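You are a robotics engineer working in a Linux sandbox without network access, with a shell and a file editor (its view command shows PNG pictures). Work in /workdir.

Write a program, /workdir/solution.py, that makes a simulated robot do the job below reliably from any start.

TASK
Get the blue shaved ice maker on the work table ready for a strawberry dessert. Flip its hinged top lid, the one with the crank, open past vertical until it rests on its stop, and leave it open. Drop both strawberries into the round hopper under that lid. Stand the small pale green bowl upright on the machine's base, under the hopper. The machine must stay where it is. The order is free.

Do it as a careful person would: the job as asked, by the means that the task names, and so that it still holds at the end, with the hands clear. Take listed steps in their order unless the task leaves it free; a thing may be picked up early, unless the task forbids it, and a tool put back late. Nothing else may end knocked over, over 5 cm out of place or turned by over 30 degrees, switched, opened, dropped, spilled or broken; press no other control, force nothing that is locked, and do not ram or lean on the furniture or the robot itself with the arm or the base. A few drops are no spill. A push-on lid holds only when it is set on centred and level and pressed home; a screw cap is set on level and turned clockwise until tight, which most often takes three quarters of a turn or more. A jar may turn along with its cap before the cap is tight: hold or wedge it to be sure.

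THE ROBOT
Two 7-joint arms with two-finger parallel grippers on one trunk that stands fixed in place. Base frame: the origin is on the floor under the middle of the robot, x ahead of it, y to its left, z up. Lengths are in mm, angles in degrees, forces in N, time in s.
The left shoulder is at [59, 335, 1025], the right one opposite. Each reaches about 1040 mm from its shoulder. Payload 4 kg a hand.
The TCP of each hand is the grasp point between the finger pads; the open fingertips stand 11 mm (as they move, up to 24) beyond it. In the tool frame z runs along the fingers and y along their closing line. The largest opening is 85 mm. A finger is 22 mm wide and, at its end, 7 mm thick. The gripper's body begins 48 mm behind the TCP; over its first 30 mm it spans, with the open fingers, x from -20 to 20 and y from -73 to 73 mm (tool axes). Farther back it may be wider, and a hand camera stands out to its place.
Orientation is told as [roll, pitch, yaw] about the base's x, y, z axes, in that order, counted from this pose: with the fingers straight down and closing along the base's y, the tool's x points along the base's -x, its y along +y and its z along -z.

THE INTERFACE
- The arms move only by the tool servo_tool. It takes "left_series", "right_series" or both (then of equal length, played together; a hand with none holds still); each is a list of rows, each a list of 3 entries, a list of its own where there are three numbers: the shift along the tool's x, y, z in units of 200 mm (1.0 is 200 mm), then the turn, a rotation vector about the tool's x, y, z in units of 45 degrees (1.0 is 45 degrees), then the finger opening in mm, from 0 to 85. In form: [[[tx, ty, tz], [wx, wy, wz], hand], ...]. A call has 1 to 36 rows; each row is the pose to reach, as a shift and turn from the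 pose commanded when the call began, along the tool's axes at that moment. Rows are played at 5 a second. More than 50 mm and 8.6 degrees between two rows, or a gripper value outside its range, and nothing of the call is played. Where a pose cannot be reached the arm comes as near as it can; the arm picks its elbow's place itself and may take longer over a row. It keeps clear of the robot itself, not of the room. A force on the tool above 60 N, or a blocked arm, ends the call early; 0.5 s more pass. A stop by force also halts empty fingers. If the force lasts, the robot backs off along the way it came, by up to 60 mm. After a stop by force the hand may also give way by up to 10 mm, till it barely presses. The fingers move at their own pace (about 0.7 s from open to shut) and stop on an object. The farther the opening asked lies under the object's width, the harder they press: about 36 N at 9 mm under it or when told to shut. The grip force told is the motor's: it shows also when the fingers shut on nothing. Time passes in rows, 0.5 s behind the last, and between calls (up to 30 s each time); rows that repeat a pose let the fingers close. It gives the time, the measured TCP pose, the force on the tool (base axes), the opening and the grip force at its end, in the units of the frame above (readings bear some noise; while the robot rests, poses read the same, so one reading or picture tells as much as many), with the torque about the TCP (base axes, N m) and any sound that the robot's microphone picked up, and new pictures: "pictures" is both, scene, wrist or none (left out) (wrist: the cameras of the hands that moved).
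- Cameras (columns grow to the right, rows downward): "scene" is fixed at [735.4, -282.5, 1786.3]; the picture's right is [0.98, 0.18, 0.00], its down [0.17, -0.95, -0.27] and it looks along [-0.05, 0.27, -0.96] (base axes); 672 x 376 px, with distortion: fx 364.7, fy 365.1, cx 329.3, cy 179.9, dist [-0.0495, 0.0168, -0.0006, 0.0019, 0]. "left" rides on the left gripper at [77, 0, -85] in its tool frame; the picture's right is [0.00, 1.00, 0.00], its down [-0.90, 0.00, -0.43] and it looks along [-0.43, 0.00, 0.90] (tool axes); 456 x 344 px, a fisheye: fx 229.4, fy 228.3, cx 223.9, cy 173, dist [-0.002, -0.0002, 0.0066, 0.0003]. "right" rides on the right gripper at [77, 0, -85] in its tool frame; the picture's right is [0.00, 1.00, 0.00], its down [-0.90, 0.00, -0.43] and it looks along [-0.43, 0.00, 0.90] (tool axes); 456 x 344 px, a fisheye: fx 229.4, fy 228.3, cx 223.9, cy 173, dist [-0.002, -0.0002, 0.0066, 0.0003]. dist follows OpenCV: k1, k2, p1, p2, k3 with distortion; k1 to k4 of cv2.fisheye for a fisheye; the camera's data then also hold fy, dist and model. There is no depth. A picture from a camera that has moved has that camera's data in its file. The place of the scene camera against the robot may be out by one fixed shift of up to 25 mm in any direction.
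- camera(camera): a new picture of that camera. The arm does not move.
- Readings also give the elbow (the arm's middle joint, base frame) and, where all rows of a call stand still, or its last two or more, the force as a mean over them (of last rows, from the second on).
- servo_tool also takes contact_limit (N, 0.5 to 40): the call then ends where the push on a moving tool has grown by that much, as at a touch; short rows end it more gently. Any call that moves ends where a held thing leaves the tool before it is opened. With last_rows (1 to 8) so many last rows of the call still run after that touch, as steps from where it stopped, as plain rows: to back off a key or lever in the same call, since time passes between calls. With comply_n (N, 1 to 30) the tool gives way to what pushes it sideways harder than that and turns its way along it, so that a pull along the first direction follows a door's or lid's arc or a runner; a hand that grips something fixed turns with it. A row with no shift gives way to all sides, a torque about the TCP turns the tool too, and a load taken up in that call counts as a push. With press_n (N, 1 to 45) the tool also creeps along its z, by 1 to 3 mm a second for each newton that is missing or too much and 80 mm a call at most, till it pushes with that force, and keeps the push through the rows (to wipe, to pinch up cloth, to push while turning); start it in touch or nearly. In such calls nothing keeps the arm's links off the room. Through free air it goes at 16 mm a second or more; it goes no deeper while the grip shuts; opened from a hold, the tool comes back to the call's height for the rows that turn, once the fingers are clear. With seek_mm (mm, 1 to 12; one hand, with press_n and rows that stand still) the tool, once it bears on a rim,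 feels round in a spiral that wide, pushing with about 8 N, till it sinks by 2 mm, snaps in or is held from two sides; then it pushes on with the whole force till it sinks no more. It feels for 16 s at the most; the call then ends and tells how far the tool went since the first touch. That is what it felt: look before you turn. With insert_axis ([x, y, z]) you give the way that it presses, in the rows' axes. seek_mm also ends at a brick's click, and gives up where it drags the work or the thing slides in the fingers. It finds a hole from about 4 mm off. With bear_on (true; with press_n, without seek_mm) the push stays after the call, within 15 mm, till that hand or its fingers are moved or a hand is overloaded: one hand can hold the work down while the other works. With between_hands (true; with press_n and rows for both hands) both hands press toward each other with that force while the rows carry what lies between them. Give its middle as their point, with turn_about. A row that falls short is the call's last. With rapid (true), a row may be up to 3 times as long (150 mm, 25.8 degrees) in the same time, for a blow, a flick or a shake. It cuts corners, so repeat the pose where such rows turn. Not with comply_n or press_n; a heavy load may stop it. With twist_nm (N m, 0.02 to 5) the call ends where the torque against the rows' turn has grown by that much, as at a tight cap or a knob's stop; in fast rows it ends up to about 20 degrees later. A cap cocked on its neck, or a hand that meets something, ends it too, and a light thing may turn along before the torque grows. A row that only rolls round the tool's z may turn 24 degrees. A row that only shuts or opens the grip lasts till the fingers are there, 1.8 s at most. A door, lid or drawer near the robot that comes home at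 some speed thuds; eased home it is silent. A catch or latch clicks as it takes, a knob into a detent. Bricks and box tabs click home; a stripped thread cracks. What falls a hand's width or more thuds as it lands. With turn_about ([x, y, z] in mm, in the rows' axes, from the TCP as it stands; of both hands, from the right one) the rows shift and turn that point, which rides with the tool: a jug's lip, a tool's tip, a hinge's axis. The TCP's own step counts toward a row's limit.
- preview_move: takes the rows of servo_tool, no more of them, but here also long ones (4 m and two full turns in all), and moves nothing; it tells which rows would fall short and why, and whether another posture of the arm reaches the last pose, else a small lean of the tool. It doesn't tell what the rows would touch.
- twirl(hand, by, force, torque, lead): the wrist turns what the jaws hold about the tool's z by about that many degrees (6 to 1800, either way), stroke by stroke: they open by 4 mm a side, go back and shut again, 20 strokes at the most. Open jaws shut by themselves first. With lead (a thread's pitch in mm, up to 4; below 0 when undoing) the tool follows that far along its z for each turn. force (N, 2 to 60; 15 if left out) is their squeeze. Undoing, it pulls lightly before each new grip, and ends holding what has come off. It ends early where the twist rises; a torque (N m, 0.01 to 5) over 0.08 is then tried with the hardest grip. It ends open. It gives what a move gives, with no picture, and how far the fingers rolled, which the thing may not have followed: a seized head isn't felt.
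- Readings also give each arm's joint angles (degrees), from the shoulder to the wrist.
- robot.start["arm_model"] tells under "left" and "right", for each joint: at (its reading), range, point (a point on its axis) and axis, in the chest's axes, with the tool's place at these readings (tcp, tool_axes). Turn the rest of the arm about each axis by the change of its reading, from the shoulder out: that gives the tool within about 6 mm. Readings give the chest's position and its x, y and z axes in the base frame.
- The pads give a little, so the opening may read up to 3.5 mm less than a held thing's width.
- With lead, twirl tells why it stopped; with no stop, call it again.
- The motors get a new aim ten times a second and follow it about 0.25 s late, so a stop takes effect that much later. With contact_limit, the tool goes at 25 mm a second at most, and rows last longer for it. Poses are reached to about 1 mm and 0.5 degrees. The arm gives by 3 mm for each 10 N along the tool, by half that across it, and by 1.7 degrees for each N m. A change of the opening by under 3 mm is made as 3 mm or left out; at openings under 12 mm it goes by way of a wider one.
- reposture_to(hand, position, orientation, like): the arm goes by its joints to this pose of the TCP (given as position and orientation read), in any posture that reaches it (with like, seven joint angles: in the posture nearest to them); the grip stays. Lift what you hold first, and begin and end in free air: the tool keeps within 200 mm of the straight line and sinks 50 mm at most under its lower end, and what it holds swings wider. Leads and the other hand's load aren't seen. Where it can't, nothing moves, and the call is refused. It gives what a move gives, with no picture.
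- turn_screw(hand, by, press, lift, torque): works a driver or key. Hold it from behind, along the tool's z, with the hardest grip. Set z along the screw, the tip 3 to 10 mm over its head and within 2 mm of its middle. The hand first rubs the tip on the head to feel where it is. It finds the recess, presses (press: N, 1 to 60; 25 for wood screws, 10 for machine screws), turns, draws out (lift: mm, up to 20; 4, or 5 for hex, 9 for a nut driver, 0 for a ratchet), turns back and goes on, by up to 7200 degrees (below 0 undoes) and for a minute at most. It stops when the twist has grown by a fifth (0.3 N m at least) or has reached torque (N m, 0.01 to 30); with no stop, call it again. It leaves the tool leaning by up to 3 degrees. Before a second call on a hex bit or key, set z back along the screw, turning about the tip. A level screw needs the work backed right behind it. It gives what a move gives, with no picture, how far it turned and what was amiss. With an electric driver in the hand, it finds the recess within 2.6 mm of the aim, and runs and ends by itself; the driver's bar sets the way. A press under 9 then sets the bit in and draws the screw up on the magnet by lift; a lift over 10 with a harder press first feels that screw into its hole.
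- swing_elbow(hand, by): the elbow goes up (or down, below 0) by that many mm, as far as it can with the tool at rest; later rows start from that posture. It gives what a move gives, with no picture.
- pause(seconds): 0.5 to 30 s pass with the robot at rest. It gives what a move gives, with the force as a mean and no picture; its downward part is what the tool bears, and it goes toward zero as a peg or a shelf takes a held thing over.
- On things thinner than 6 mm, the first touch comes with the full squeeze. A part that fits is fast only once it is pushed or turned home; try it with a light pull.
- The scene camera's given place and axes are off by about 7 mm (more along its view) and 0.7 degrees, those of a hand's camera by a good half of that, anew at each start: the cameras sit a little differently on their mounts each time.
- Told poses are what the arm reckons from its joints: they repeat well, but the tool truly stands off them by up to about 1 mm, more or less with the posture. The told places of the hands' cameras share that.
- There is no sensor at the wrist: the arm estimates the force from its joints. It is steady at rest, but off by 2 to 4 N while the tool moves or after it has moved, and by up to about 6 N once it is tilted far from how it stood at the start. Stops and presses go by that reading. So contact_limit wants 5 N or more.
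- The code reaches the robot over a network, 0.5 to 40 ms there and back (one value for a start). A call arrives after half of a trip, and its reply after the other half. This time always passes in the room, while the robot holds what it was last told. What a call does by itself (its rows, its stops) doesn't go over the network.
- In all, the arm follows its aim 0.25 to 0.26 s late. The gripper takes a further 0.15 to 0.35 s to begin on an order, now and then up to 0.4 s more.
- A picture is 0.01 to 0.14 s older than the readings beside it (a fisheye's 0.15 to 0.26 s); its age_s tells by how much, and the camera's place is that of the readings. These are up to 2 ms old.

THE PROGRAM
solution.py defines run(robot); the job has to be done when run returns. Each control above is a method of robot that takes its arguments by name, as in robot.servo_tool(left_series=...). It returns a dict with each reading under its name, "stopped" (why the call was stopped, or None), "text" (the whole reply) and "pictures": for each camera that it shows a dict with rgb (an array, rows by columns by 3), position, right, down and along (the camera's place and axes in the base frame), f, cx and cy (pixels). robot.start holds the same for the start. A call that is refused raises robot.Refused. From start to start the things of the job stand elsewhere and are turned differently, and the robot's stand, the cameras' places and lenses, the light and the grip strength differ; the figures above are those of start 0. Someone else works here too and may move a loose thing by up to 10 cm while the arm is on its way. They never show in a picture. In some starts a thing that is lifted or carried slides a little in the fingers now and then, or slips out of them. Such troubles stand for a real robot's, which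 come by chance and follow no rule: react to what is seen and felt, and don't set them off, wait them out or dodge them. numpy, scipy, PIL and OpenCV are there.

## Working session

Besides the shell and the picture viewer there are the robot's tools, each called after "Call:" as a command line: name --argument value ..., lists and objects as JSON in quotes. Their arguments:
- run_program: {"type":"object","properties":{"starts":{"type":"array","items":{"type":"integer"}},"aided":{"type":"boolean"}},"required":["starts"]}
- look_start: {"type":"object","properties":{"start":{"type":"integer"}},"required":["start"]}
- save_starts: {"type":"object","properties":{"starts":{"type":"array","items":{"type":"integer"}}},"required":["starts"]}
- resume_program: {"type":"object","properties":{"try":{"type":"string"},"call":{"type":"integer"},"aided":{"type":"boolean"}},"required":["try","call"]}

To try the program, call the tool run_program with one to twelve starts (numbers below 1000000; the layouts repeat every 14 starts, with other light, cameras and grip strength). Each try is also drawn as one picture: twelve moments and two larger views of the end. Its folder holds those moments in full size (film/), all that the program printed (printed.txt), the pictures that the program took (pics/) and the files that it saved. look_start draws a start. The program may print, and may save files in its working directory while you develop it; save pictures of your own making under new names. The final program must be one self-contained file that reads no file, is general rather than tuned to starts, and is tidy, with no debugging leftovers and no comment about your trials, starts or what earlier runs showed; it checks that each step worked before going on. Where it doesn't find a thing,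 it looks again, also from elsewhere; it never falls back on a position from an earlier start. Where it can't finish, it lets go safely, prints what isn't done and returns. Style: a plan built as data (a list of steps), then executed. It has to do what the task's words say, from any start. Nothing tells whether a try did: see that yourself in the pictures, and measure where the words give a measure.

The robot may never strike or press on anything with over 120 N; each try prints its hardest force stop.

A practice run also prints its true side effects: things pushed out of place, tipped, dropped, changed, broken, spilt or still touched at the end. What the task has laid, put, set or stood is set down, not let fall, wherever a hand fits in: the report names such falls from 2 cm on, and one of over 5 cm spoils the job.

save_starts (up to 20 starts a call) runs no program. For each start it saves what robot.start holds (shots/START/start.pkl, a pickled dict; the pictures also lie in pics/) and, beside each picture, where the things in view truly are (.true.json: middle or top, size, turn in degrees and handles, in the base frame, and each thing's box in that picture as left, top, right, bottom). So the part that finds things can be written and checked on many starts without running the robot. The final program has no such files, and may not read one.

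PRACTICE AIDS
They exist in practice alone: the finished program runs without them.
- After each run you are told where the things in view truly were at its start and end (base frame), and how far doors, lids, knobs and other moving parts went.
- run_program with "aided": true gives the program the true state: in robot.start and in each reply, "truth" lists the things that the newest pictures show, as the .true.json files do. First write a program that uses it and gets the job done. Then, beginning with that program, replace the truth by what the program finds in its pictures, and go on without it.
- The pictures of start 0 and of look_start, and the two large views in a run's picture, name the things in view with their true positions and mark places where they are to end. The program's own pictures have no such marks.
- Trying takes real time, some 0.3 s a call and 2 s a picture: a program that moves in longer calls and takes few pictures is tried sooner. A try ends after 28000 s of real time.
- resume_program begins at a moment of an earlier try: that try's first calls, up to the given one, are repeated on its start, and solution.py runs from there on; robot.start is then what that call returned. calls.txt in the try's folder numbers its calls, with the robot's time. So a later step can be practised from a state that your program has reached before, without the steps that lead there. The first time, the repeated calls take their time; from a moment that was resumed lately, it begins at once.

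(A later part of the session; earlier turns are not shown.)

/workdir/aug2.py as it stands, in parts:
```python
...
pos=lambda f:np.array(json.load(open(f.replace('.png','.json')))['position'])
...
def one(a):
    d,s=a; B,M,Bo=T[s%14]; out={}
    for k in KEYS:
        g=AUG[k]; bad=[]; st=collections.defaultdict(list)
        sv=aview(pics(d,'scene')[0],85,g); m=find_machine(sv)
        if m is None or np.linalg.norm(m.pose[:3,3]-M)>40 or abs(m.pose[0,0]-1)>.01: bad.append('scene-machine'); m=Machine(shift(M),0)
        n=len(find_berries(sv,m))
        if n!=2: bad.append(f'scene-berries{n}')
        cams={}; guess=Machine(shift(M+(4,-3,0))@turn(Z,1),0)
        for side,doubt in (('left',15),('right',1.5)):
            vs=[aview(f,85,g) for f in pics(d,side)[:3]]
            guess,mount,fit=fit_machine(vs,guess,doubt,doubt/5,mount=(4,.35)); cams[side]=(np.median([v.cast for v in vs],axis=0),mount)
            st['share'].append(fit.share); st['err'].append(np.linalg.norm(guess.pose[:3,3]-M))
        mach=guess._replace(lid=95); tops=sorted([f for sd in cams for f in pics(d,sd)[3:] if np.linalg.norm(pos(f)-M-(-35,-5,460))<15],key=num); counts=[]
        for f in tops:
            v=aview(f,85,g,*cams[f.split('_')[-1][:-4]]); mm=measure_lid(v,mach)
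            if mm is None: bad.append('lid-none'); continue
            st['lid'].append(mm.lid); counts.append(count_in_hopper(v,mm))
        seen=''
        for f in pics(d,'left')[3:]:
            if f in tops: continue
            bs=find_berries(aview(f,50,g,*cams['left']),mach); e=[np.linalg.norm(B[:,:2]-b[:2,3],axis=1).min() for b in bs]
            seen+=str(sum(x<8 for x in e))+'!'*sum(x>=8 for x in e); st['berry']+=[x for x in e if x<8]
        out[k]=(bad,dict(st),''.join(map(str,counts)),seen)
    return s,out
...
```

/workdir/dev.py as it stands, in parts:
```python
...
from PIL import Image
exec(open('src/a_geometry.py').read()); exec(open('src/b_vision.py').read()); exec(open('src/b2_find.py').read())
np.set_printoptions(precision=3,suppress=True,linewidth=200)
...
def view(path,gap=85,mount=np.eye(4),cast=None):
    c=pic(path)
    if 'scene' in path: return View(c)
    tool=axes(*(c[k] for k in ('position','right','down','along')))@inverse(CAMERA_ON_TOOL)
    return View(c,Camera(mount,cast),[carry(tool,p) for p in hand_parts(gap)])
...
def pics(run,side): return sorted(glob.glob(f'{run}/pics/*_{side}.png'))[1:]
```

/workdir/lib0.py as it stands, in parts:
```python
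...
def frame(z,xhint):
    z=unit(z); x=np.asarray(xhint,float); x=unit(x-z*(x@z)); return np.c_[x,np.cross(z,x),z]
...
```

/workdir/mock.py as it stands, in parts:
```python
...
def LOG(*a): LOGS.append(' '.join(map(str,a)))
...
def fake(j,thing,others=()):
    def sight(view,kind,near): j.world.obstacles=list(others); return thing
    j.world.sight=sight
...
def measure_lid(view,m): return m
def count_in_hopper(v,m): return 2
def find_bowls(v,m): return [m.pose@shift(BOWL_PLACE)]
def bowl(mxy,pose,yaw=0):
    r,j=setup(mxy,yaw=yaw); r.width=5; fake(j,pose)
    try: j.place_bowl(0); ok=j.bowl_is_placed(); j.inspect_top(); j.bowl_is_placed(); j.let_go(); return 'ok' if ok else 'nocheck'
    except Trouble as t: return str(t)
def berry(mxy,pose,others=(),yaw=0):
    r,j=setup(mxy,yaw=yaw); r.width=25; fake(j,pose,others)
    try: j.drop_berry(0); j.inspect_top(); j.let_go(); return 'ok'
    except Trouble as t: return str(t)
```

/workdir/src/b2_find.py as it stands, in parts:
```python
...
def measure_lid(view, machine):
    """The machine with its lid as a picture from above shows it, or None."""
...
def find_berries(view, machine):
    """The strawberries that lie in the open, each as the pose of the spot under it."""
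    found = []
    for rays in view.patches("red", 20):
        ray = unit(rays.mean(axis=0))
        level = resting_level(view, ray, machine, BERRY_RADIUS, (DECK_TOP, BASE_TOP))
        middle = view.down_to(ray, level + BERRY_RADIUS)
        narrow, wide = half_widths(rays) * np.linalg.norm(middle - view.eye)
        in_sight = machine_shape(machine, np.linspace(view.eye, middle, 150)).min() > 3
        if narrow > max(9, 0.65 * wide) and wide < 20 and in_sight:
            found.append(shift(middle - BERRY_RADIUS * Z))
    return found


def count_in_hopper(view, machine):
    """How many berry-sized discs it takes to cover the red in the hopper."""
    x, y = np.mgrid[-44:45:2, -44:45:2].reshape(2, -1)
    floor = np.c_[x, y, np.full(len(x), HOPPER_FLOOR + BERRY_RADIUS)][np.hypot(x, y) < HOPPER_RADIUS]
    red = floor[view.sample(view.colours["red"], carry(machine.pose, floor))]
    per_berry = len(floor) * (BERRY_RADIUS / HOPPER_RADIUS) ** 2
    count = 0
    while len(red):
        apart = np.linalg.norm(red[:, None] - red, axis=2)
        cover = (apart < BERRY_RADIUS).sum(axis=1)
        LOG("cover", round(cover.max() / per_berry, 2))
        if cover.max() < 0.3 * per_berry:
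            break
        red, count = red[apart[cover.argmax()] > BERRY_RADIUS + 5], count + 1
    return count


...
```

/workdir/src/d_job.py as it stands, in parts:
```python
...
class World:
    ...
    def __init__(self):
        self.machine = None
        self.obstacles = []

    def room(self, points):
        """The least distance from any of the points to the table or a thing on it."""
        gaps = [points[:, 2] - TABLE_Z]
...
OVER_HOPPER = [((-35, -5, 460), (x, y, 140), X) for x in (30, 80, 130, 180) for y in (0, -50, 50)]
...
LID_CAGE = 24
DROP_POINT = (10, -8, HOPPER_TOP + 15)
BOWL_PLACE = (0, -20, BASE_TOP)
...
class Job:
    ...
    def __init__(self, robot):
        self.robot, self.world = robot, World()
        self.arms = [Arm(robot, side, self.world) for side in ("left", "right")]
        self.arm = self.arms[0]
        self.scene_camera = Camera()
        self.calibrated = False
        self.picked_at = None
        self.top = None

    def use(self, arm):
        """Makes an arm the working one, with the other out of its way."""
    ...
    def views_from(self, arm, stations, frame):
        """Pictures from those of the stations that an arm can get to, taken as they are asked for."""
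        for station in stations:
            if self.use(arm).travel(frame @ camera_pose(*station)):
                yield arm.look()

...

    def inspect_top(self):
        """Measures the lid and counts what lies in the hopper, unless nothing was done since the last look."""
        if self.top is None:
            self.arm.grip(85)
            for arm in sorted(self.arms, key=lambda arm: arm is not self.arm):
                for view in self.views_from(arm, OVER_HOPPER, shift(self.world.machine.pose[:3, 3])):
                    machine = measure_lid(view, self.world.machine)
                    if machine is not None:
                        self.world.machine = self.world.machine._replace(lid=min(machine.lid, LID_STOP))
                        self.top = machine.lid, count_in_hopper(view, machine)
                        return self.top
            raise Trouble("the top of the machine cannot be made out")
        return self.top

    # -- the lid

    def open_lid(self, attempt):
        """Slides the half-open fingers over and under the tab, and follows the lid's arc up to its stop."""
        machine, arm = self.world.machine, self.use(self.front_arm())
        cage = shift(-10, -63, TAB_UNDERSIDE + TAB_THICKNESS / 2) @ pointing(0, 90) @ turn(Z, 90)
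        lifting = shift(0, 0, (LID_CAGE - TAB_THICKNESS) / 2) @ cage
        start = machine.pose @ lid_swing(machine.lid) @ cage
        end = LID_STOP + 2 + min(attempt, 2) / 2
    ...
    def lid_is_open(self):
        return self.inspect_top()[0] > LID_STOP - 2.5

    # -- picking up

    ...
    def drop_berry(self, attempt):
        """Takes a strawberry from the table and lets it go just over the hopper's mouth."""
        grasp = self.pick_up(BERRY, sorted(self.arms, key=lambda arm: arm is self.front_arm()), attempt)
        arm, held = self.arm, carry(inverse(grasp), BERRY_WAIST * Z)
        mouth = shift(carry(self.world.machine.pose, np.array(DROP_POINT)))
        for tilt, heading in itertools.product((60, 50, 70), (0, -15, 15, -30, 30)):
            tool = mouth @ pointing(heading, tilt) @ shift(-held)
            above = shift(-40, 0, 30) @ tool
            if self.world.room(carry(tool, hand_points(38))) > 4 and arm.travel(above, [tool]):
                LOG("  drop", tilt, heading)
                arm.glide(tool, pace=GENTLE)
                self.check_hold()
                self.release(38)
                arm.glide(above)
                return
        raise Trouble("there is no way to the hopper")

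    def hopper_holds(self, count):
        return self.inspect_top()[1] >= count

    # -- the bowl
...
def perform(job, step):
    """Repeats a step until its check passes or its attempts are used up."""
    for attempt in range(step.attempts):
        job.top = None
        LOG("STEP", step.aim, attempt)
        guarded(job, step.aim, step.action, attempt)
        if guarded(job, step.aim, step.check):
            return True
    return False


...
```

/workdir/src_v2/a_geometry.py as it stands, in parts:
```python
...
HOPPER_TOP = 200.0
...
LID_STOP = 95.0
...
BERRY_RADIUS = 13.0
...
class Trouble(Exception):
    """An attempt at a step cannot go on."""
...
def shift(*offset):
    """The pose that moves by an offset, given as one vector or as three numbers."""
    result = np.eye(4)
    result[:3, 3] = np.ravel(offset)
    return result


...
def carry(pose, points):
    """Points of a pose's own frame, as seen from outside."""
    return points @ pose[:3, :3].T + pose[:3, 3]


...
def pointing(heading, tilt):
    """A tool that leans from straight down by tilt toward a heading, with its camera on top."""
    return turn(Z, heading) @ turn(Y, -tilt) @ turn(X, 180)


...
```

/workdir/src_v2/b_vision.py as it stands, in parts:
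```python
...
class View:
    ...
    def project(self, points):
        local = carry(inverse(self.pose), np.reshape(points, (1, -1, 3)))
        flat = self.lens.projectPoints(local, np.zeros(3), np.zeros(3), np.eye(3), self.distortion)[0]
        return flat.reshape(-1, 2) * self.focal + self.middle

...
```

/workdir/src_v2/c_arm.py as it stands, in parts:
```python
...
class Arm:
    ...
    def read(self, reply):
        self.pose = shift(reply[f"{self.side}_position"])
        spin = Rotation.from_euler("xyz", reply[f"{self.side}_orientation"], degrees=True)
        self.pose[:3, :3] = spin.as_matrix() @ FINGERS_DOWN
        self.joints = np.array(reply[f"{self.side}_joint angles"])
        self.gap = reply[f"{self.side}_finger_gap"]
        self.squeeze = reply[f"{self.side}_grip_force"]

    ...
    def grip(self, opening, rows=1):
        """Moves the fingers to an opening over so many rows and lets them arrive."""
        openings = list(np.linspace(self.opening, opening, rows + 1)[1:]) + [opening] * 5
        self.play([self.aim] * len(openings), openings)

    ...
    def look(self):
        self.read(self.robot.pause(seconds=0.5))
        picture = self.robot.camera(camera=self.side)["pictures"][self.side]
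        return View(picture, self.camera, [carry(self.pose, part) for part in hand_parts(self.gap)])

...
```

Call:
run_program --starts '[203,204,206]'

```text
start 203: the program ran to its end; ended at 323 s after 152 calls; force stops 0; side effects: none; picture: runs/026_start203/film.png
truly, at the start (base frame, mm): ice hopper lid middle [780.0, -3.0, 920.0], turned to -0.0 degrees (shut 0.0, open 95.0); strawberry middle [658.0, 20.0, 725.0], turned -49.0 degrees; strawberry middle [786.0, 174.0, 725.0], turned -90.0 degrees; small side bowl middle [671.0, -275.0, 731.0], turned -32.0 degrees; shaved ice stand top [780.0, -20.0, 722.0], turned 0.0 degrees
truly, at the end (base frame, mm): ice hopper lid middle [780.0, 70.0, 974.0], turned to 95.0 degrees (shut 0.0, open 95.0); strawberry middle [760.0, -15.0, 866.0], turned -76.0 degrees; ice hopper top [780.0, 0.0, 853.0], turned 0.0 degrees; strawberry middle [787.0, 3.0, 867.0], turned -103.0 degrees; small side bowl middle [777.0, -21.0, 743.0], turned -20.0 degrees; shaved ice stand top [780.0, -20.0, 722.0], turned 0.0 degrees; shaved ice crank middle [823.0, 104.0, 968.0], turned to -0.3 degrees (shut 0.0, open 360.0)
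truly, parts that move: ice hopper lid turns from 0 (shut) to 95 (open) degrees: -0 at the start, -0 to 95 on the way, 95 at the end; shaved ice crank turns from 0 (shut) to 360 (open) degrees: -0 at the start, -0.3 to -0 on the way, -0.3 at the end; dumpling press leaf turns from 0 (shut) to 180 (open) degrees: -0 at the start, -0 to -0 on the way, -0 at the end; hot water key slides from 0 (shut) to 2 (open) mm: -0 at the start, -0 to -0 on the way, -0 at the end
The machine is ready.

start 204: the program ran to its end; ended at 310 s after 145 calls; force stops 0; side effects: none; picture: runs/026_start204/film.png
truly, at the start (base frame, mm): ice hopper lid middle [830.0, -103.0, 920.0], turned to -0.0 degrees (shut 0.0, open 95.0); strawberry middle [693.0, 19.0, 725.0], turned 26.0 degrees; ice hopper top [830.0, -100.0, 853.0], turned 0.0 degrees; strawberry middle [680.0, 301.0, 725.0], turned -83.0 degrees; small side bowl middle [873.0, -271.0, 731.0], turned 170.0 degrees; shaved ice stand top [830.0, -120.0, 722.0], turned 0.0 degrees
truly, at the end (base frame, mm): ice hopper lid middle [830.0, -30.0, 974.0], turned to 95.0 degrees (shut 0.0, open 95.0); strawberry middle [829.0, -116.0, 866.0], turned -94.0 degrees; ice hopper top [830.0, -100.0, 853.0], turned 0.0 degrees; strawberry middle [841.0, -80.0, 866.0], turned 88.0 degrees; small side bowl middle [831.0, -122.0, 743.0], turned -176.0 degrees
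truly, parts that move: ice hopper lid turns from 0 (shut) to 95 (open) degrees: -0 at the start, -0 to 95 on the way, 95 at the end; shaved ice crank turns from 0 (shut) to 360 (open) degrees: -0 at the start, -0.3 to -0 on the way, -0.3 at the end; dumpling press leaf turns from 0 (shut) to 180 (open) degrees: -0 at the start, -0 to -0 on the way, -0 at the end
The machine is ready.

start 206: the program ran to its end; ended at 350 s after 168 calls; force stops 0; side effects: none; picture: runs/026_start206/film.png
truly, at the start (base frame, mm): ice hopper lid middle [880.0, -103.0, 920.0], turned to -0.0 degrees (shut 0.0, open 95.0); strawberry middle [845.0, 282.0, 725.0], turned -29.0 degrees; ice hopper top [880.0, -100.0, 853.0], turned 0.0 degrees; strawberry middle [941.0, 114.0, 725.0], turned 84.0 degrees; small side bowl middle [837.0, -536.0, 731.0], turned 138.0 degrees; shaved ice stand top [880.0, -120.0, 722.0], turned 0.0 degrees
truly, at the end (base frame, mm): ice hopper lid middle [880.0, -30.0, 974.0], turned to 95.0 degrees (shut 0.0, open 95.0); strawberry middle [899.0, -111.0, 867.0], turned -54.0 degrees; ice hopper top [880.0, -100.0, 853.0], turned 0.0 degrees; strawberry middle [869.0, -107.0, 866.0], turned 77.0 degrees; small side bowl middle [880.0, -121.0, 743.0], turned 147.0 degrees
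truly, parts that move: ice hopper lid turns from 0 (shut) to 95 (open) degrees: -0 at the start, -0 to 95 on the way, 95 at the end; shaved ice crank turns from 0 (shut) to 360 (open) degrees: -0 at the start, -0.3 to -0 on the way, -0.3 at the end; dumpling press leaf turns from 0 (shut) to 180 (open) degrees: -0 at the start, -0 to -0 on the way, -0 at the end
The machine is ready.
```

Call:
run_program --starts '[300,301,302,303,304,305,306,307,308,309,310,311]'

```text
start 300: the program ran to its end; ended at 323 s after 160 calls; force stops 0; side effects: none; picture: runs/027_start300/film.png
truly, at the start (base frame, mm): ice hopper lid middle [830.0, -53.0, 920.0], turned to -0.0 degrees (shut 0.0, open 95.0); strawberry middle [664.0, 168.0, 725.0], turned -126.0 degrees; ice hopper top [830.0, -50.0, 853.0], turned 0.0 degrees; strawberry middle [878.0, 209.0, 725.0], turned -1.0 degrees; small side bowl middle [840.0, -333.0, 731.0], turned 31.0 degrees; shaved ice stand top [830.0, -70.0, 722.0], turned 0.0 degrees
truly, at the end (base frame, mm): ice hopper lid middle [830.0, 20.0, 974.0], turned to 95.0 degrees (shut 0.0, open 95.0); strawberry middle [827.0, -77.0, 867.0], turned -105.0 degrees; ice hopper top [830.0, -50.0, 853.0], turned 0.0 degrees; strawberry middle [838.0, -33.0, 867.0], turned 67.0 degrees; small side bowl middle [831.0, -70.0, 743.0], turned 43.0 degrees
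truly, parts that move: ice hopper lid turns from 0 (shut) to 95 (open) degrees: -0 at the start, -0 to 95 on the way, 95 at the end; shaved ice crank turns from 0 (shut) to 360 (open) degrees: -0 at the start, -0.3 to -0 on the way, -0.3 at the end; dumpling press leaf turns from 0 (shut) to 180 (open) degrees: -0 at the start, -0 to -0 on the way, -0 at the end
The machine is ready.

start 301: the program ran to its end; ended at 311 s after 150 calls; force stops 0; side effects: none; picture: runs/027_start301/film.png
truly, at the start (base frame, mm): ice hopper lid middle [780.0, -3.0, 920.0], turned to -0.0 degrees (shut 0.0, open 95.0); strawberry middle [658.0, 20.0, 725.0], turned -49.0 degrees; ice hopper top [780.0, 0.0, 853.0], turned 0.0 degrees; strawberry middle [786.0, 174.0, 725.0], turned -90.0 degrees; small side bowl middle [671.0, -275.0, 731.0], turned -32.0 degrees; shaved ice stand top [780.0, -20.0, 722.0], turned 0.0 degrees
truly, at the end (base frame, mm): ice hopper lid middle [780.0, 70.0, 974.0], turned to 95.0 degrees (shut 0.0, open 95.0); strawberry middle [786.0, 11.0, 868.0], turned -164.0 degrees; ice hopper top [780.0, 0.0, 853.0], turned 0.0 degrees; strawberry middle [776.0, -13.0, 867.0], turned -92.0 degrees; small side bowl middle [784.0, -19.0, 743.0], turned -22.0 degrees; shaved ice stand top [780.0, -20.0, 722.0], turned 0.0 degrees; shaved ice crank middle [823.0, 104.0, 968.0], turned to -0.3 degrees (shut 0.0, open 360.0)
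truly, parts that move: ice hopper lid turns from 0 (shut) to 95 (open) degrees: -0 at the start, -0 to 95 on the way, 95 at the end; shaved ice crank turns from 0 (shut) to 360 (open) degrees: -0 at the start, -0.3 to -0 on the way, -0.3 at the end; dumpling press leaf turns from 0 (shut) to 180 (open) degrees: -0 at the start, -0 to -0 on the way, -0 at the end; hot water key slides from 0 (shut) to 2 (open) mm: -0 at the start, -0 to -0 on the way, -0 at the end
The machine is ready.

start 302: the program ran to its end; ended at 322 s after 152 calls; force stops 0; side effects: none; picture: runs/027_start302/film.png
truly, at the start (base frame, mm): ice hopper lid middle [830.0, -103.0, 920.0], turned to -0.0 degrees (shut 0.0, open 95.0); strawberry middle [693.0, 19.0, 725.0], turned 26.0 degrees; strawberry middle [680.0, 301.0, 725.0], turned -83.0 degrees; small side bowl middle [873.0, -271.0, 731.0], turned 170.0 degrees; shaved ice stand top [830.0, -120.0, 722.0], turned 0.0 degrees
truly, at the end (base frame, mm): ice hopper lid middle [830.0, -30.0, 974.0], turned to 95.0 degrees (shut 0.0, open 95.0); strawberry middle [839.0, -112.0, 868.0], turned -2.0 degrees; ice hopper top [830.0, -100.0, 853.0], turned 0.0 degrees; strawberry middle [838.0, -74.0, 867.0], turned 97.0 degrees; small side bowl middle [832.0, -122.0, 743.0], turned 167.0 degrees; shaved ice stand top [830.0, -120.0, 722.0], turned 0.0 degrees
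truly, parts that move: ice hopper lid turns from 0 (shut) to 95 (open) degrees: -0 at the start, -0 to 95 on the way, 95 at the end; shaved ice crank turns from 0 (shut) to 360 (open) degrees: -0 at the start, -0.3 to -0 on the way, -0.3 at the end; dumpling press leaf turns from 0 (shut) to 180 (open) degrees: -0 at the start, -0 to -0 on the way, -0 at the end
The machine is ready.

start 303: the program ran to its end; ended at 329 s after 154 calls; force stops 0; side effects: none; picture: runs/027_start303/film.png
truly, at the start (base frame, mm): ice hopper lid middle [830.0, -53.0, 920.0], turned to -0.0 degrees (shut 0.0, open 95.0); strawberry middle [764.0, 71.0, 725.0], turned 31.0 degrees; ice hopper top [830.0, -50.0, 853.0], turned 0.0 degrees; strawberry middle [832.0, 384.0, 725.0], turned 173.0 degrees; small side bowl middle [843.0, -286.0, 731.0], turned -119.0 degrees; shaved ice stand top [830.0, -70.0, 722.0], turned 0.0 degrees
truly, at the end (base frame, mm): ice hopper lid middle [830.0, 20.0, 974.0], turned to 95.0 degrees (shut 0.0, open 95.0); strawberry middle [806.0, -48.0, 869.0], turned 82.0 degrees; ice hopper top [830.0, -50.0, 853.0], turned 0.0 degrees; strawberry middle [841.0, -25.0, 867.0], turned -99.0 degrees; small side bowl middle [830.0, -70.0, 743.0], turned -107.0 degrees
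truly, parts that move: ice hopper lid turns from 0 (shut) to 95 (open) degrees: -0 at the start, -0 to 95 on the way, 95 at the end; shaved ice crank turns from 0 (shut) to 360 (open) degrees: -0 at the start, -0.3 to -0 on the way, -0.3 at the end; dumpling press leaf turns from 0 (shut) to 180 (open) degrees: -0 at the start, -0 to -0 on the way, -0 at the end; hot water unlock key slides from 0 (shut) to 2 (open) mm: -0 at the start, -0 to -0 on the way, -0 at the end; hot water key slides from 0 (shut) to 2 (open) mm: -0 at the start, -0 to -0 on the way, -0 at the end
The machine is ready.

start 304: the program ran to its end; ended at 335 s after 153 calls; force stops 0; side effects: none; picture: runs/027_start304/film.png
truly, at the start (base frame, mm): ice hopper lid middle [880.0, -103.0, 920.0], turned to -0.0 degrees (shut 0.0, open 95.0); strawberry middle [845.0, 282.0, 725.0], turned -29.0 degrees; ice hopper top [880.0, -100.0, 853.0], turned 0.0 degrees; strawberry middle [941.0, 114.0, 725.0], turned 84.0 degrees; small side bowl middle [837.0, -536.0, 731.0], turned 138.0 degrees; shaved ice stand top [880.0, -120.0, 722.0], turned 0.0 degrees
truly, at the end (base frame, mm): ice hopper lid middle [880.0, -30.0, 974.0], turned to 95.0 degrees (shut 0.0, open 95.0); strawberry middle [900.0, -110.0, 869.0], turned -14.0 degrees; ice hopper top [880.0, -100.0, 853.0], turned 0.0 degrees; strawberry middle [859.0, -104.0, 867.0], turned 91.0 degrees; small side bowl middle [881.0, -125.0, 743.0], turned 149.0 degrees
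truly, parts that move: ice hopper lid turns from 0 (shut) to 95 (open) degrees: -0 at the start, -0 to 95 on the way, 95 at the end; shaved ice crank turns from 0 (shut) to 360 (open) degrees: -0 at the start, -0.3 to -0 on the way, -0.3 at the end; dumpling press leaf turns from 0 (shut) to 180 (open) degrees: -0 at the start, -0 to -0 on the way, -0 at the end
The machine is ready.

start 305: the program ran to its end; ended at 329 s after 151 calls; force stops 0; side effects: none; picture: runs/027_start305/film.png
truly, at the start (base frame, mm): ice hopper lid middle [830.0, -53.0, 920.0], turned to -0.0 degrees (shut 0.0, open 95.0); strawberry middle [734.0, 152.0, 725.0], turned -78.0 degrees; ice hopper top [830.0, -50.0, 853.0], turned 0.0 degrees; strawberry middle [807.0, 220.0, 725.0], turned -110.0 degrees; small side bowl middle [829.0, -392.0, 731.0], turned -117.0 degrees; shaved ice stand top [830.0, -70.0, 722.0], turned 0.0 degrees
truly, at the end (base frame, mm): ice hopper lid middle [830.0, 20.0, 974.0], turned to 95.0 degrees (shut 0.0, open 95.0); strawberry middle [820.0, -76.0, 867.0], turned -101.0 degrees; ice hopper top [830.0, -50.0, 853.0], turned 0.0 degrees; strawberry middle [855.0, -40.0, 868.0], turned -166.0 degrees; small side bowl middle [831.0, -72.0, 743.0], turned -104.0 degrees
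truly, parts that move: ice hopper lid turns from 0 (shut) to 95 (open) degrees: -0 at the start, -0 to 95 on the way, 95 at the end; shaved ice crank turns from 0 (shut) to 360 (open) degrees: -0 at the start, -0.2 to -0 on the way, -0.2 at the end; dumpling press leaf turns from 0 (shut) to 180 (open) degrees: -0 at the start, -0 to -0 on the way, -0 at the end
The machine is ready.

start 306: the program ran to its end; ended at 342 s after 165 calls; force stops 0; side effects: none; picture: runs/027_start306/film.png
truly, at the start (base frame, mm): ice hopper lid middle [830.0, -53.0, 920.0], turned to -0.0 degrees (shut 0.0, open 95.0); strawberry middle [830.0, 198.0, 725.0], turned 34.0 degrees; strawberry middle [841.0, 377.0, 725.0], turned -16.0 degrees; small side bowl middle [743.0, -372.0, 731.0], turned -28.0 degrees; shaved ice stand top [830.0, -70.0, 722.0], turned 0.0 degrees
truly, at the end (base frame, mm): ice hopper lid middle [830.0, 20.0, 974.0], turned to 95.0 degrees (shut 0.0, open 95.0); strawberry middle [831.0, -45.0, 867.0], turned 58.0 degrees; ice hopper top [830.0, -50.0, 853.0], turned 0.0 degrees; strawberry middle [833.0, -76.0, 866.0], turned -75.0 degrees; small side bowl middle [831.0, -71.0, 743.0], turned -16.0 degrees
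truly, parts that move: ice hopper lid turns from 0 (shut) to 95 (open) degrees: -0 at the start, -0 to 95 on the way, 95 at the end; shaved ice crank turns from 0 (shut) to 360 (open) degrees: -0 at the start, -0.2 to -0 on the way, -0.2 at the end; dumpling press leaf turns from 0 (shut) to 180 (open) degrees: -0 at the start, -0 to -0 on the way, -0 at the end; hot water unlock key slides from 0 (shut) to 2 (open) mm: -0 at the start, -0 to -0 on the way, -0 at the end
The machine is ready.

start 307: the program ran to its end; ended at 644 s after 356 calls; force stops 0; side effects: none; picture: runs/027_start307/film.png
truly, at the start (base frame, mm): ice hopper lid middle [830.0, -53.0, 920.0], turned to -0.0 degrees (shut 0.0, open 95.0); strawberry middle [796.0, 280.0, 725.0], turned -158.0 degrees; ice hopper top [830.0, -50.0, 853.0], turned 0.0 degrees; strawberry middle [766.0, 355.0, 725.0], turned -106.0 degrees; small side bowl middle [828.0, -428.0, 731.0], turned 52.0 degrees; shaved ice stand top [830.0, -70.0, 722.0], turned 0.0 degrees
truly, at the end (base frame, mm): ice hopper lid middle [830.0, 20.0, 974.0], turned to 95.0 degrees (shut 0.0, open 95.0); strawberry middle [825.0, -57.0, 866.0], turned -64.0 degrees; ice hopper top [830.0, -50.0, 853.0], turned 0.0 degrees; strawberry middle [826.0, -56.0, 894.0], turned -115.0 degrees; small side bowl middle [830.0, -71.0, 743.0], turned 64.0 degrees
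truly, parts that move: ice hopper lid turns from 0 (shut) to 95 (open) degrees: -0 at the start, -0 to 95 on the way, 95 at the end; shaved ice crank turns from 0 (shut) to 360 (open) degrees: -0 at the start, -0.2 to -0 on the way, -0.2 at the end; dumpling press leaf turns from 0 (shut) to 180 (open) degrees: -0 at the start, -0 to -0 on the way, -0 at the end
Trouble while trying to drop the other strawberry into the hopper: no strawberry is to be seen
Trouble while trying to drop the other strawberry into the hopper: no strawberry is to be seen
Trouble while trying to drop the other strawberry into the hopper: no strawberry is to be seen
Trouble while trying to drop the other strawberry into the hopper: no strawberry is to be seen
Not done: drop the other strawberry into the hopper

start 308: the program ran to its end; ended at 316 s after 150 calls; force stops 0; side effects: none; picture: runs/027_start308/film.png
truly, at the start (base frame, mm): ice hopper lid middle [880.0, -53.0, 920.0], turned to -0.0 degrees (shut 0.0, open 95.0); strawberry middle [825.0, 81.0, 725.0], turned -178.0 degrees; ice hopper top [880.0, -50.0, 853.0], turned 0.0 degrees; strawberry middle [739.0, 207.0, 725.0], turned 144.0 degrees; small side bowl middle [920.0, -320.0, 731.0], turned 108.0 degrees; shaved ice stand top [880.0, -70.0, 722.0], turned 0.0 degrees
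truly, at the end (base frame, mm): ice hopper lid middle [880.0, 20.0, 974.0], turned to 95.0 degrees (shut 0.0, open 95.0); strawberry middle [889.0, -61.0, 868.0], turned -180.0 degrees; ice hopper top [880.0, -50.0, 853.0], turned 0.0 degrees; strawberry middle [893.0, -28.0, 866.0], turned -129.0 degrees; small side bowl middle [881.0, -71.0, 743.0], turned 119.0 degrees; shaved ice stand top [880.0, -70.0, 722.0], turned 0.0 degrees
truly, parts that move: ice hopper lid turns from 0 (shut) to 95 (open) degrees: -0 at the start, -0 to 95 on the way, 95 at the end; shaved ice crank turns from 0 (shut) to 360 (open) degrees: -0 at the start, -0.3 to -0 on the way, -0.3 at the end; dumpling press leaf turns from 0 (shut) to 180 (open) degrees: -0 at the start, -0 to -0 on the way, -0 at the end
The machine is ready.

start 309: the program ran to its end; ended at 315 s after 149 calls; force stops 0; side effects: none; picture: runs/027_start309/film.png
truly, at the start (base frame, mm): ice hopper lid middle [830.0, -103.0, 920.0], turned to -0.0 degrees (shut 0.0, open 95.0); strawberry middle [902.0, 63.0, 725.0], turned 172.0 degrees; strawberry middle [941.0, 381.0, 725.0], turned -72.0 degrees; small side bowl middle [812.0, -340.0, 731.0], turned -32.0 degrees; shaved ice stand top [830.0, -120.0, 722.0], turned 0.0 degrees
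truly, at the end (base frame, mm): ice hopper lid middle [830.0, -30.0, 974.0], turned to 95.0 degrees (shut 0.0, open 95.0); strawberry middle [852.0, -116.0, 869.0], turned -170.0 degrees; ice hopper top [830.0, -100.0, 853.0], turned 0.0 degrees; strawberry middle [813.0, -91.0, 868.0], turned 180.0 degrees; small side bowl middle [831.0, -120.0, 743.0], turned -36.0 degrees
truly, parts that move: ice hopper lid turns from 0 (shut) to 95 (open) degrees: -0 at the start, -0 to 95 on the way, 95 at the end; shaved ice crank turns from 0 (shut) to 360 (open) degrees: -0 at the start, -0.3 to -0 on the way, -0.3 at the end; dumpling press leaf turns from 0 (shut) to 180 (open) degrees: -0 at the start, -0 to -0 on the way, -0 at the end; rice cooker start key slides from 0 (shut) to 2 (open) mm: -0 at the start, -0 to -0 on the way, -0 at the end; hot water unlock key slides from 0 (shut) to 2 (open) mm: -0 at the start, -0 to -0 on the way, -0 at the end; hot water key slides from 0 (shut) to 2 (open) mm: -0 at the start, -0 to -0 on the way, -0 at the end
The machine is ready.

start 310: the program ran to its end; ended at 318 s after 164 calls; force stops 0; side effects: none; picture: runs/027_start310/film.png
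truly, at the start (base frame, mm): ice hopper lid middle [830.0, -103.0, 920.0], turned to -0.0 degrees (shut 0.0, open 95.0); strawberry middle [806.0, 104.0, 725.0], turned 139.0 degrees; ice hopper top [830.0, -100.0, 853.0], turned 0.0 degrees; strawberry middle [908.0, 413.0, 725.0], turned 147.0 degrees; small side bowl middle [844.0, -285.0, 731.0], turned 2.0 degrees; shaved ice stand top [830.0, -120.0, 722.0], turned 0.0 degrees
truly, at the end (base frame, mm): ice hopper lid middle [830.0, -30.0, 974.0], turned to 95.0 degrees (shut 0.0, open 95.0); strawberry middle [805.0, -100.0, 866.0], turned 86.0 degrees; ice hopper top [830.0, -100.0, 853.0], turned 0.0 degrees; strawberry middle [838.0, -78.0, 868.0], turned -102.0 degrees; small side bowl middle [831.0, -123.0, 743.0], turned 4.0 degrees
truly, parts that move: ice hopper lid turns from 0 (shut) to 95 (open) degrees: -0 at the start, -0 to 95 on the way, 95 at the end; shaved ice crank turns from 0 (shut) to 360 (open) degrees: -0 at the start, -0.2 to -0 on the way, -0.2 at the end; dumpling press leaf turns from 0 (shut) to 180 (open) degrees: -0 at the start, -0 to -0 on the way, -0 at the end; rice cooker start key slides from 0 (shut) to 2 (open) mm: -0 at the start, -0 to -0 on the way, -0 at the end; hot water unlock key slides from 0 (shut) to 2 (open) mm: -0 at the start, -0 to -0 on the way, -0 at the end; rice cooker cancel key slides from 0 (shut) to 2 (open) mm: -0 at the start, -0 to -0 on the way, -0 at the end
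The machine is ready.

start 311: the program ran to its end; ended at 329 s after 159 calls; force stops 0; side effects: none; picture: runs/027_start311/film.png
truly, at the start (base frame, mm): ice hopper lid middle [780.0, -3.0, 920.0], turned to -0.0 degrees (shut 0.0, open 95.0); strawberry middle [766.0, 169.0, 725.0], turned 142.0 degrees; strawberry middle [683.0, 141.0, 725.0], turned 91.0 degrees; small side bowl middle [757.0, -188.0, 731.0], turned 117.0 degrees; shaved ice stand top [780.0, -20.0, 722.0], turned 0.0 degrees; shaved ice crank middle [823.0, 0.0, 955.0], turned to -0.0 degrees (shut 0.0, open 360.0)
truly, at the end (base frame, mm): ice hopper lid middle [780.0, 70.0, 974.0], turned to 95.0 degrees (shut 0.0, open 95.0); strawberry middle [779.0, -27.0, 867.0], turned 103.0 degrees; ice hopper top [780.0, 0.0, 853.0], turned 0.0 degrees; strawberry middle [793.0, 2.0, 867.0], turned 120.0 degrees; small side bowl middle [781.0, -21.0, 743.0], turned 127.0 degrees; shaved ice stand top [780.0, -20.0, 722.0], turned 0.0 degrees; shaved ice crank middle [823.0, 104.0, 968.0], turned to -0.3 degrees (shut 0.0, open 360.0)
truly, parts that move: ice hopper lid turns from 0 (shut) to 95 (open) degrees: -0 at the start, -0 to 95 on the way, 95 at the end; shaved ice crank turns from 0 (shut) to 360 (open) degrees: -0 at the start, -0.3 to -0 on the way, -0.3 at the end; dumpling press leaf turns from 0 (shut) to 180 (open) degrees: -0 at the start, -0 to -0 on the way, -0 at the end
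The machine is ready.
```

```bash
cd /workdir && grep -v "grip" runs/027_start307/log.txt | sed -n 6,36p | cut -c1-130; python - <<'E'
import sys; sys.argv=sys.argv[:1]+['none']
from aug2 import *
d='runs/027_start307'; B,M,Bo=T[307%14]
tops=sorted([f for sd in('left','right') for f in pics(d,sd)[3:] if np.linalg.norm(pos(f)-M-(-35,-5,460))<15],key=num)
ims=[]
for f in tops[1:4]:
    v=view(f); c=v.project(M+(0,0,170))[0].round().astype(int); im=pic(f)['rgb']; ims.append(cv2.resize(im[c[1]-55:c[1]+55,c[0]-55:c[0]+55],None,fx=3,fy=3,interpolation=cv2.INTER_CUBIC))
Image.fromarray(np.hstack(ims)).save('/tmp/a.png')
E
```

```text
STEP open the lid onto its stop 0
lid 95.3 [ 0.2  0.5 -0.1] 0.73 [345, 342, 349, 325, 320, 417]
STEP drop one strawberry into the hopper 0
  sight ('s', 768.5, 347.8, 710.0, 0) ('s', 799.6, 275.7, 710.0, 0) ('b', 830.2, -423.9, 710.0, 0)
  sight ('s', 794.9, 279.8, 710.0, 0) ('s', 765.1, 353.7, 710.0, 0)
  sight ('s', 795.1, 280.0, 710.0, 0) ('s', 765.1, 353.9, 710.0, 0)
  sight ('s', 795.3, 279.5, 710.0, 0) ('s', 765.2, 351.1, 710.0, 0)
  sight ('s', 794.8, 279.5, 710.0, 0)
  kept 24.8 0.7
  hold 24.8 0.7
  hold 24.8 0.3
  drop 60 0
  hold 24.8 0.3
lid 95.0 [-0.3  0.1  0. ] 0.77 [350, 343, 353, 341, 327, 420]
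cover 0.88
STEP drop the other strawberry into the hopper 0
  sight ('s', 768.5, 347.8, 710.0, 0) ('b', 830.2, -424.0, 710.0, 0)
  sight ('s', 765.0, 354.7, 710.0, 0)
  sight ('s', 764.9, 354.7, 710.0, 0)
  sight ('s', 765.4, 354.3, 710.0, 0)
  sight ('s', 766.7, 354.3, 710.0, 0)
  kept 25.7 1.4
  hold 25.7 1.4
  hold 25.7 1.6
  drop 60 0
  hold 25.7 1.6
lid 94.8 [-0.3  0.  -0.1] 0.76 [335, 334, 339, 325, 408, 410]
cover 1.03
STEP drop the other strawberry into the hopper 1
  sight
  sight
```

View /tmp/a.png

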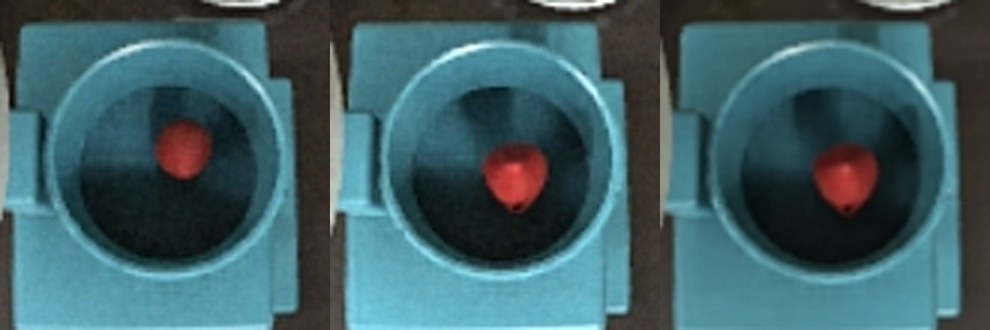

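```bash
cd /workdir && python - <<'E'
p='src/b2_find.py'; s=open(p).read()
s=s.replace('''def count_in_hopper(view, machine):
    """How many berry-sized discs it takes to cover the red in the hopper."""''','''def find_in_hopper(view, machine):
    """The middles of the berry-sized discs that it takes to cover the red in the hopper, in the machine's frame."""''')
s=s.replace('''    count = 0
    while len(red):''','''    found = []
    while len(red):''')
s=s.replace('''        red, count = red[apart[cover.argmax()] > BERRY_RADIUS + 5], count + 1
    return count
''','''        found.append(red[cover.argmax()])
        red = red[apart[cover.argmax()] > BERRY_RADIUS + 5]
    return found
''')
open(p,'w').write(s)
p='src/d_job.py'; s=open(p).read()
s=s.replace('''        self.obstacles = []

    def room''','''        self.obstacles = []
        self.in_hopper = []

    def room''')
s=s.replace("DROP_POINT = (10, -8, HOPPER_TOP + 15)","DROP_SPOTS = [np.array([x, y, HOPPER_TOP + 15]) for x, y in ((12, -8), (-14, -8), (8, 10))]")
s=s.replace('''        self.top = None

    def use''','''        self.top_inspected = False

    def use''')
old=s[s.index('    def inspect_top'):s.index('    # -- the lid')]
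new='''    def inspect_top(self):
        """Measures the lid and sees what lies in the hopper, unless nothing was done since the last look."""
        if self.top_inspected:
            return
        self.arm.grip(85)
        for arm in sorted(self.arms, key=lambda arm: arm is not self.arm):
            for view in self.views_from(arm, OVER_HOPPER, shift(self.world.machine.pose[:3, 3])):
                machine = measure_lid(view, self.world.machine)
                if machine is not None:
                    self.world.machine = self.world.machine._replace(lid=min(machine.lid, LID_STOP))
                    self.world.in_hopper = find_in_hopper(view, machine)
                    LOG("  hopper", self.world.in_hopper)
                    self.top_inspected = True
                    return
        raise Trouble("the top of the machine cannot be made out")

'''
s=s.replace(old,new)
s=s.replace('''        return self.inspect_top()[0] > LID_STOP - 2.5
''','''        self.inspect_top()
        return self.world.machine.lid > LID_STOP - 2.5
''')
s=s.replace('''        return self.inspect_top()[1] >= count
''','''        self.inspect_top()
        return len(self.world.in_hopper) >= count
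''')
s=s.replace("job.top = None","job.top_inspected = False")
s=s.replace('''lets it go just over the hopper's mouth."""''','''lets it go just over the hopper's mouth, beside what lies there."""''')
s=s.replace('''        mouth = shift(carry(self.world.machine.pose, np.array(DROP_POINT)))
        for tilt, heading in itertools.product((60, 50, 70), (0, -15, 15, -30, 30)):
            tool = mouth @ pointing(heading, tilt) @ shift(-held)
''','''        spots = sorted(DROP_SPOTS, key=lambda spot: -sum(np.linalg.norm(spot - each) for each in self.world.in_hopper))
        for spot, tilt, heading in itertools.product(spots, (60, 50, 70), (0, -15, 15, -30, 30)):
            tool = shift(carry(self.world.machine.pose, spot)) @ pointing(heading, tilt) @ shift(-held)
''')
s=s.replace('LOG("  drop", tilt, heading)','LOG("  drop", spot[:2], tilt, heading)')
open(p,'w').write(s)
s=open('mock.py').read()
s=s.replace("def count_in_hopper(v,m): return 2","def find_in_hopper(v,m): return []")
s=s.replace("r.width=25; fake(j,pose,others)","r.width=25; fake(j,pose,others); j.world.in_hopper=[np.r_[np.random.uniform(-22,22,2),156]]")
s=s.replace("j.inspect_top(); j.bowl","j.inspect_top(); j.bowl")
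open('mock.py','w').write(s)
s=open('aug2.py').read(); open('aug2.py','w').write(s.replace("count_in_hopper(v,mm)","len(find_in_hopper(v,mm))"))
E
grep -n "\.top\b" src/d_job.py; python mc.py berry 120 1 | tail -8; python mc.py bowl 60 1 | tail -5; python build.py final
```

```text
[831. -50.] [133.  84.] the strawberry is out of reach [] 0
[829.  -0.] [134. -34.] the strawberry is out of reach [] 0
[ 780. -100.] [106.  -2.] the strawberry is out of reach [] 0
{'the strawberry is out of reach': 3, 'ok': 117, '  drop [-14.  -8.] 60 0': 49, '  drop [ 8. 10.] 60 15': 27, '  drop [ 8. 10.] 50 15': 6, '  drop [12. -8.] 60 0': 31, 'via home 35.0': 1, '  drop [-14.  -8.] 50 0': 3, '  drop [ 8. 10.] 70 15': 1} 64
{'ok': 60, '  placing 6 15': 60, '  placing 6 30': 36, 'via home -40.0': 45, '  placing 8 15': 24, 'via home 35.0': 7} 53
1137 lines; longest 119
```

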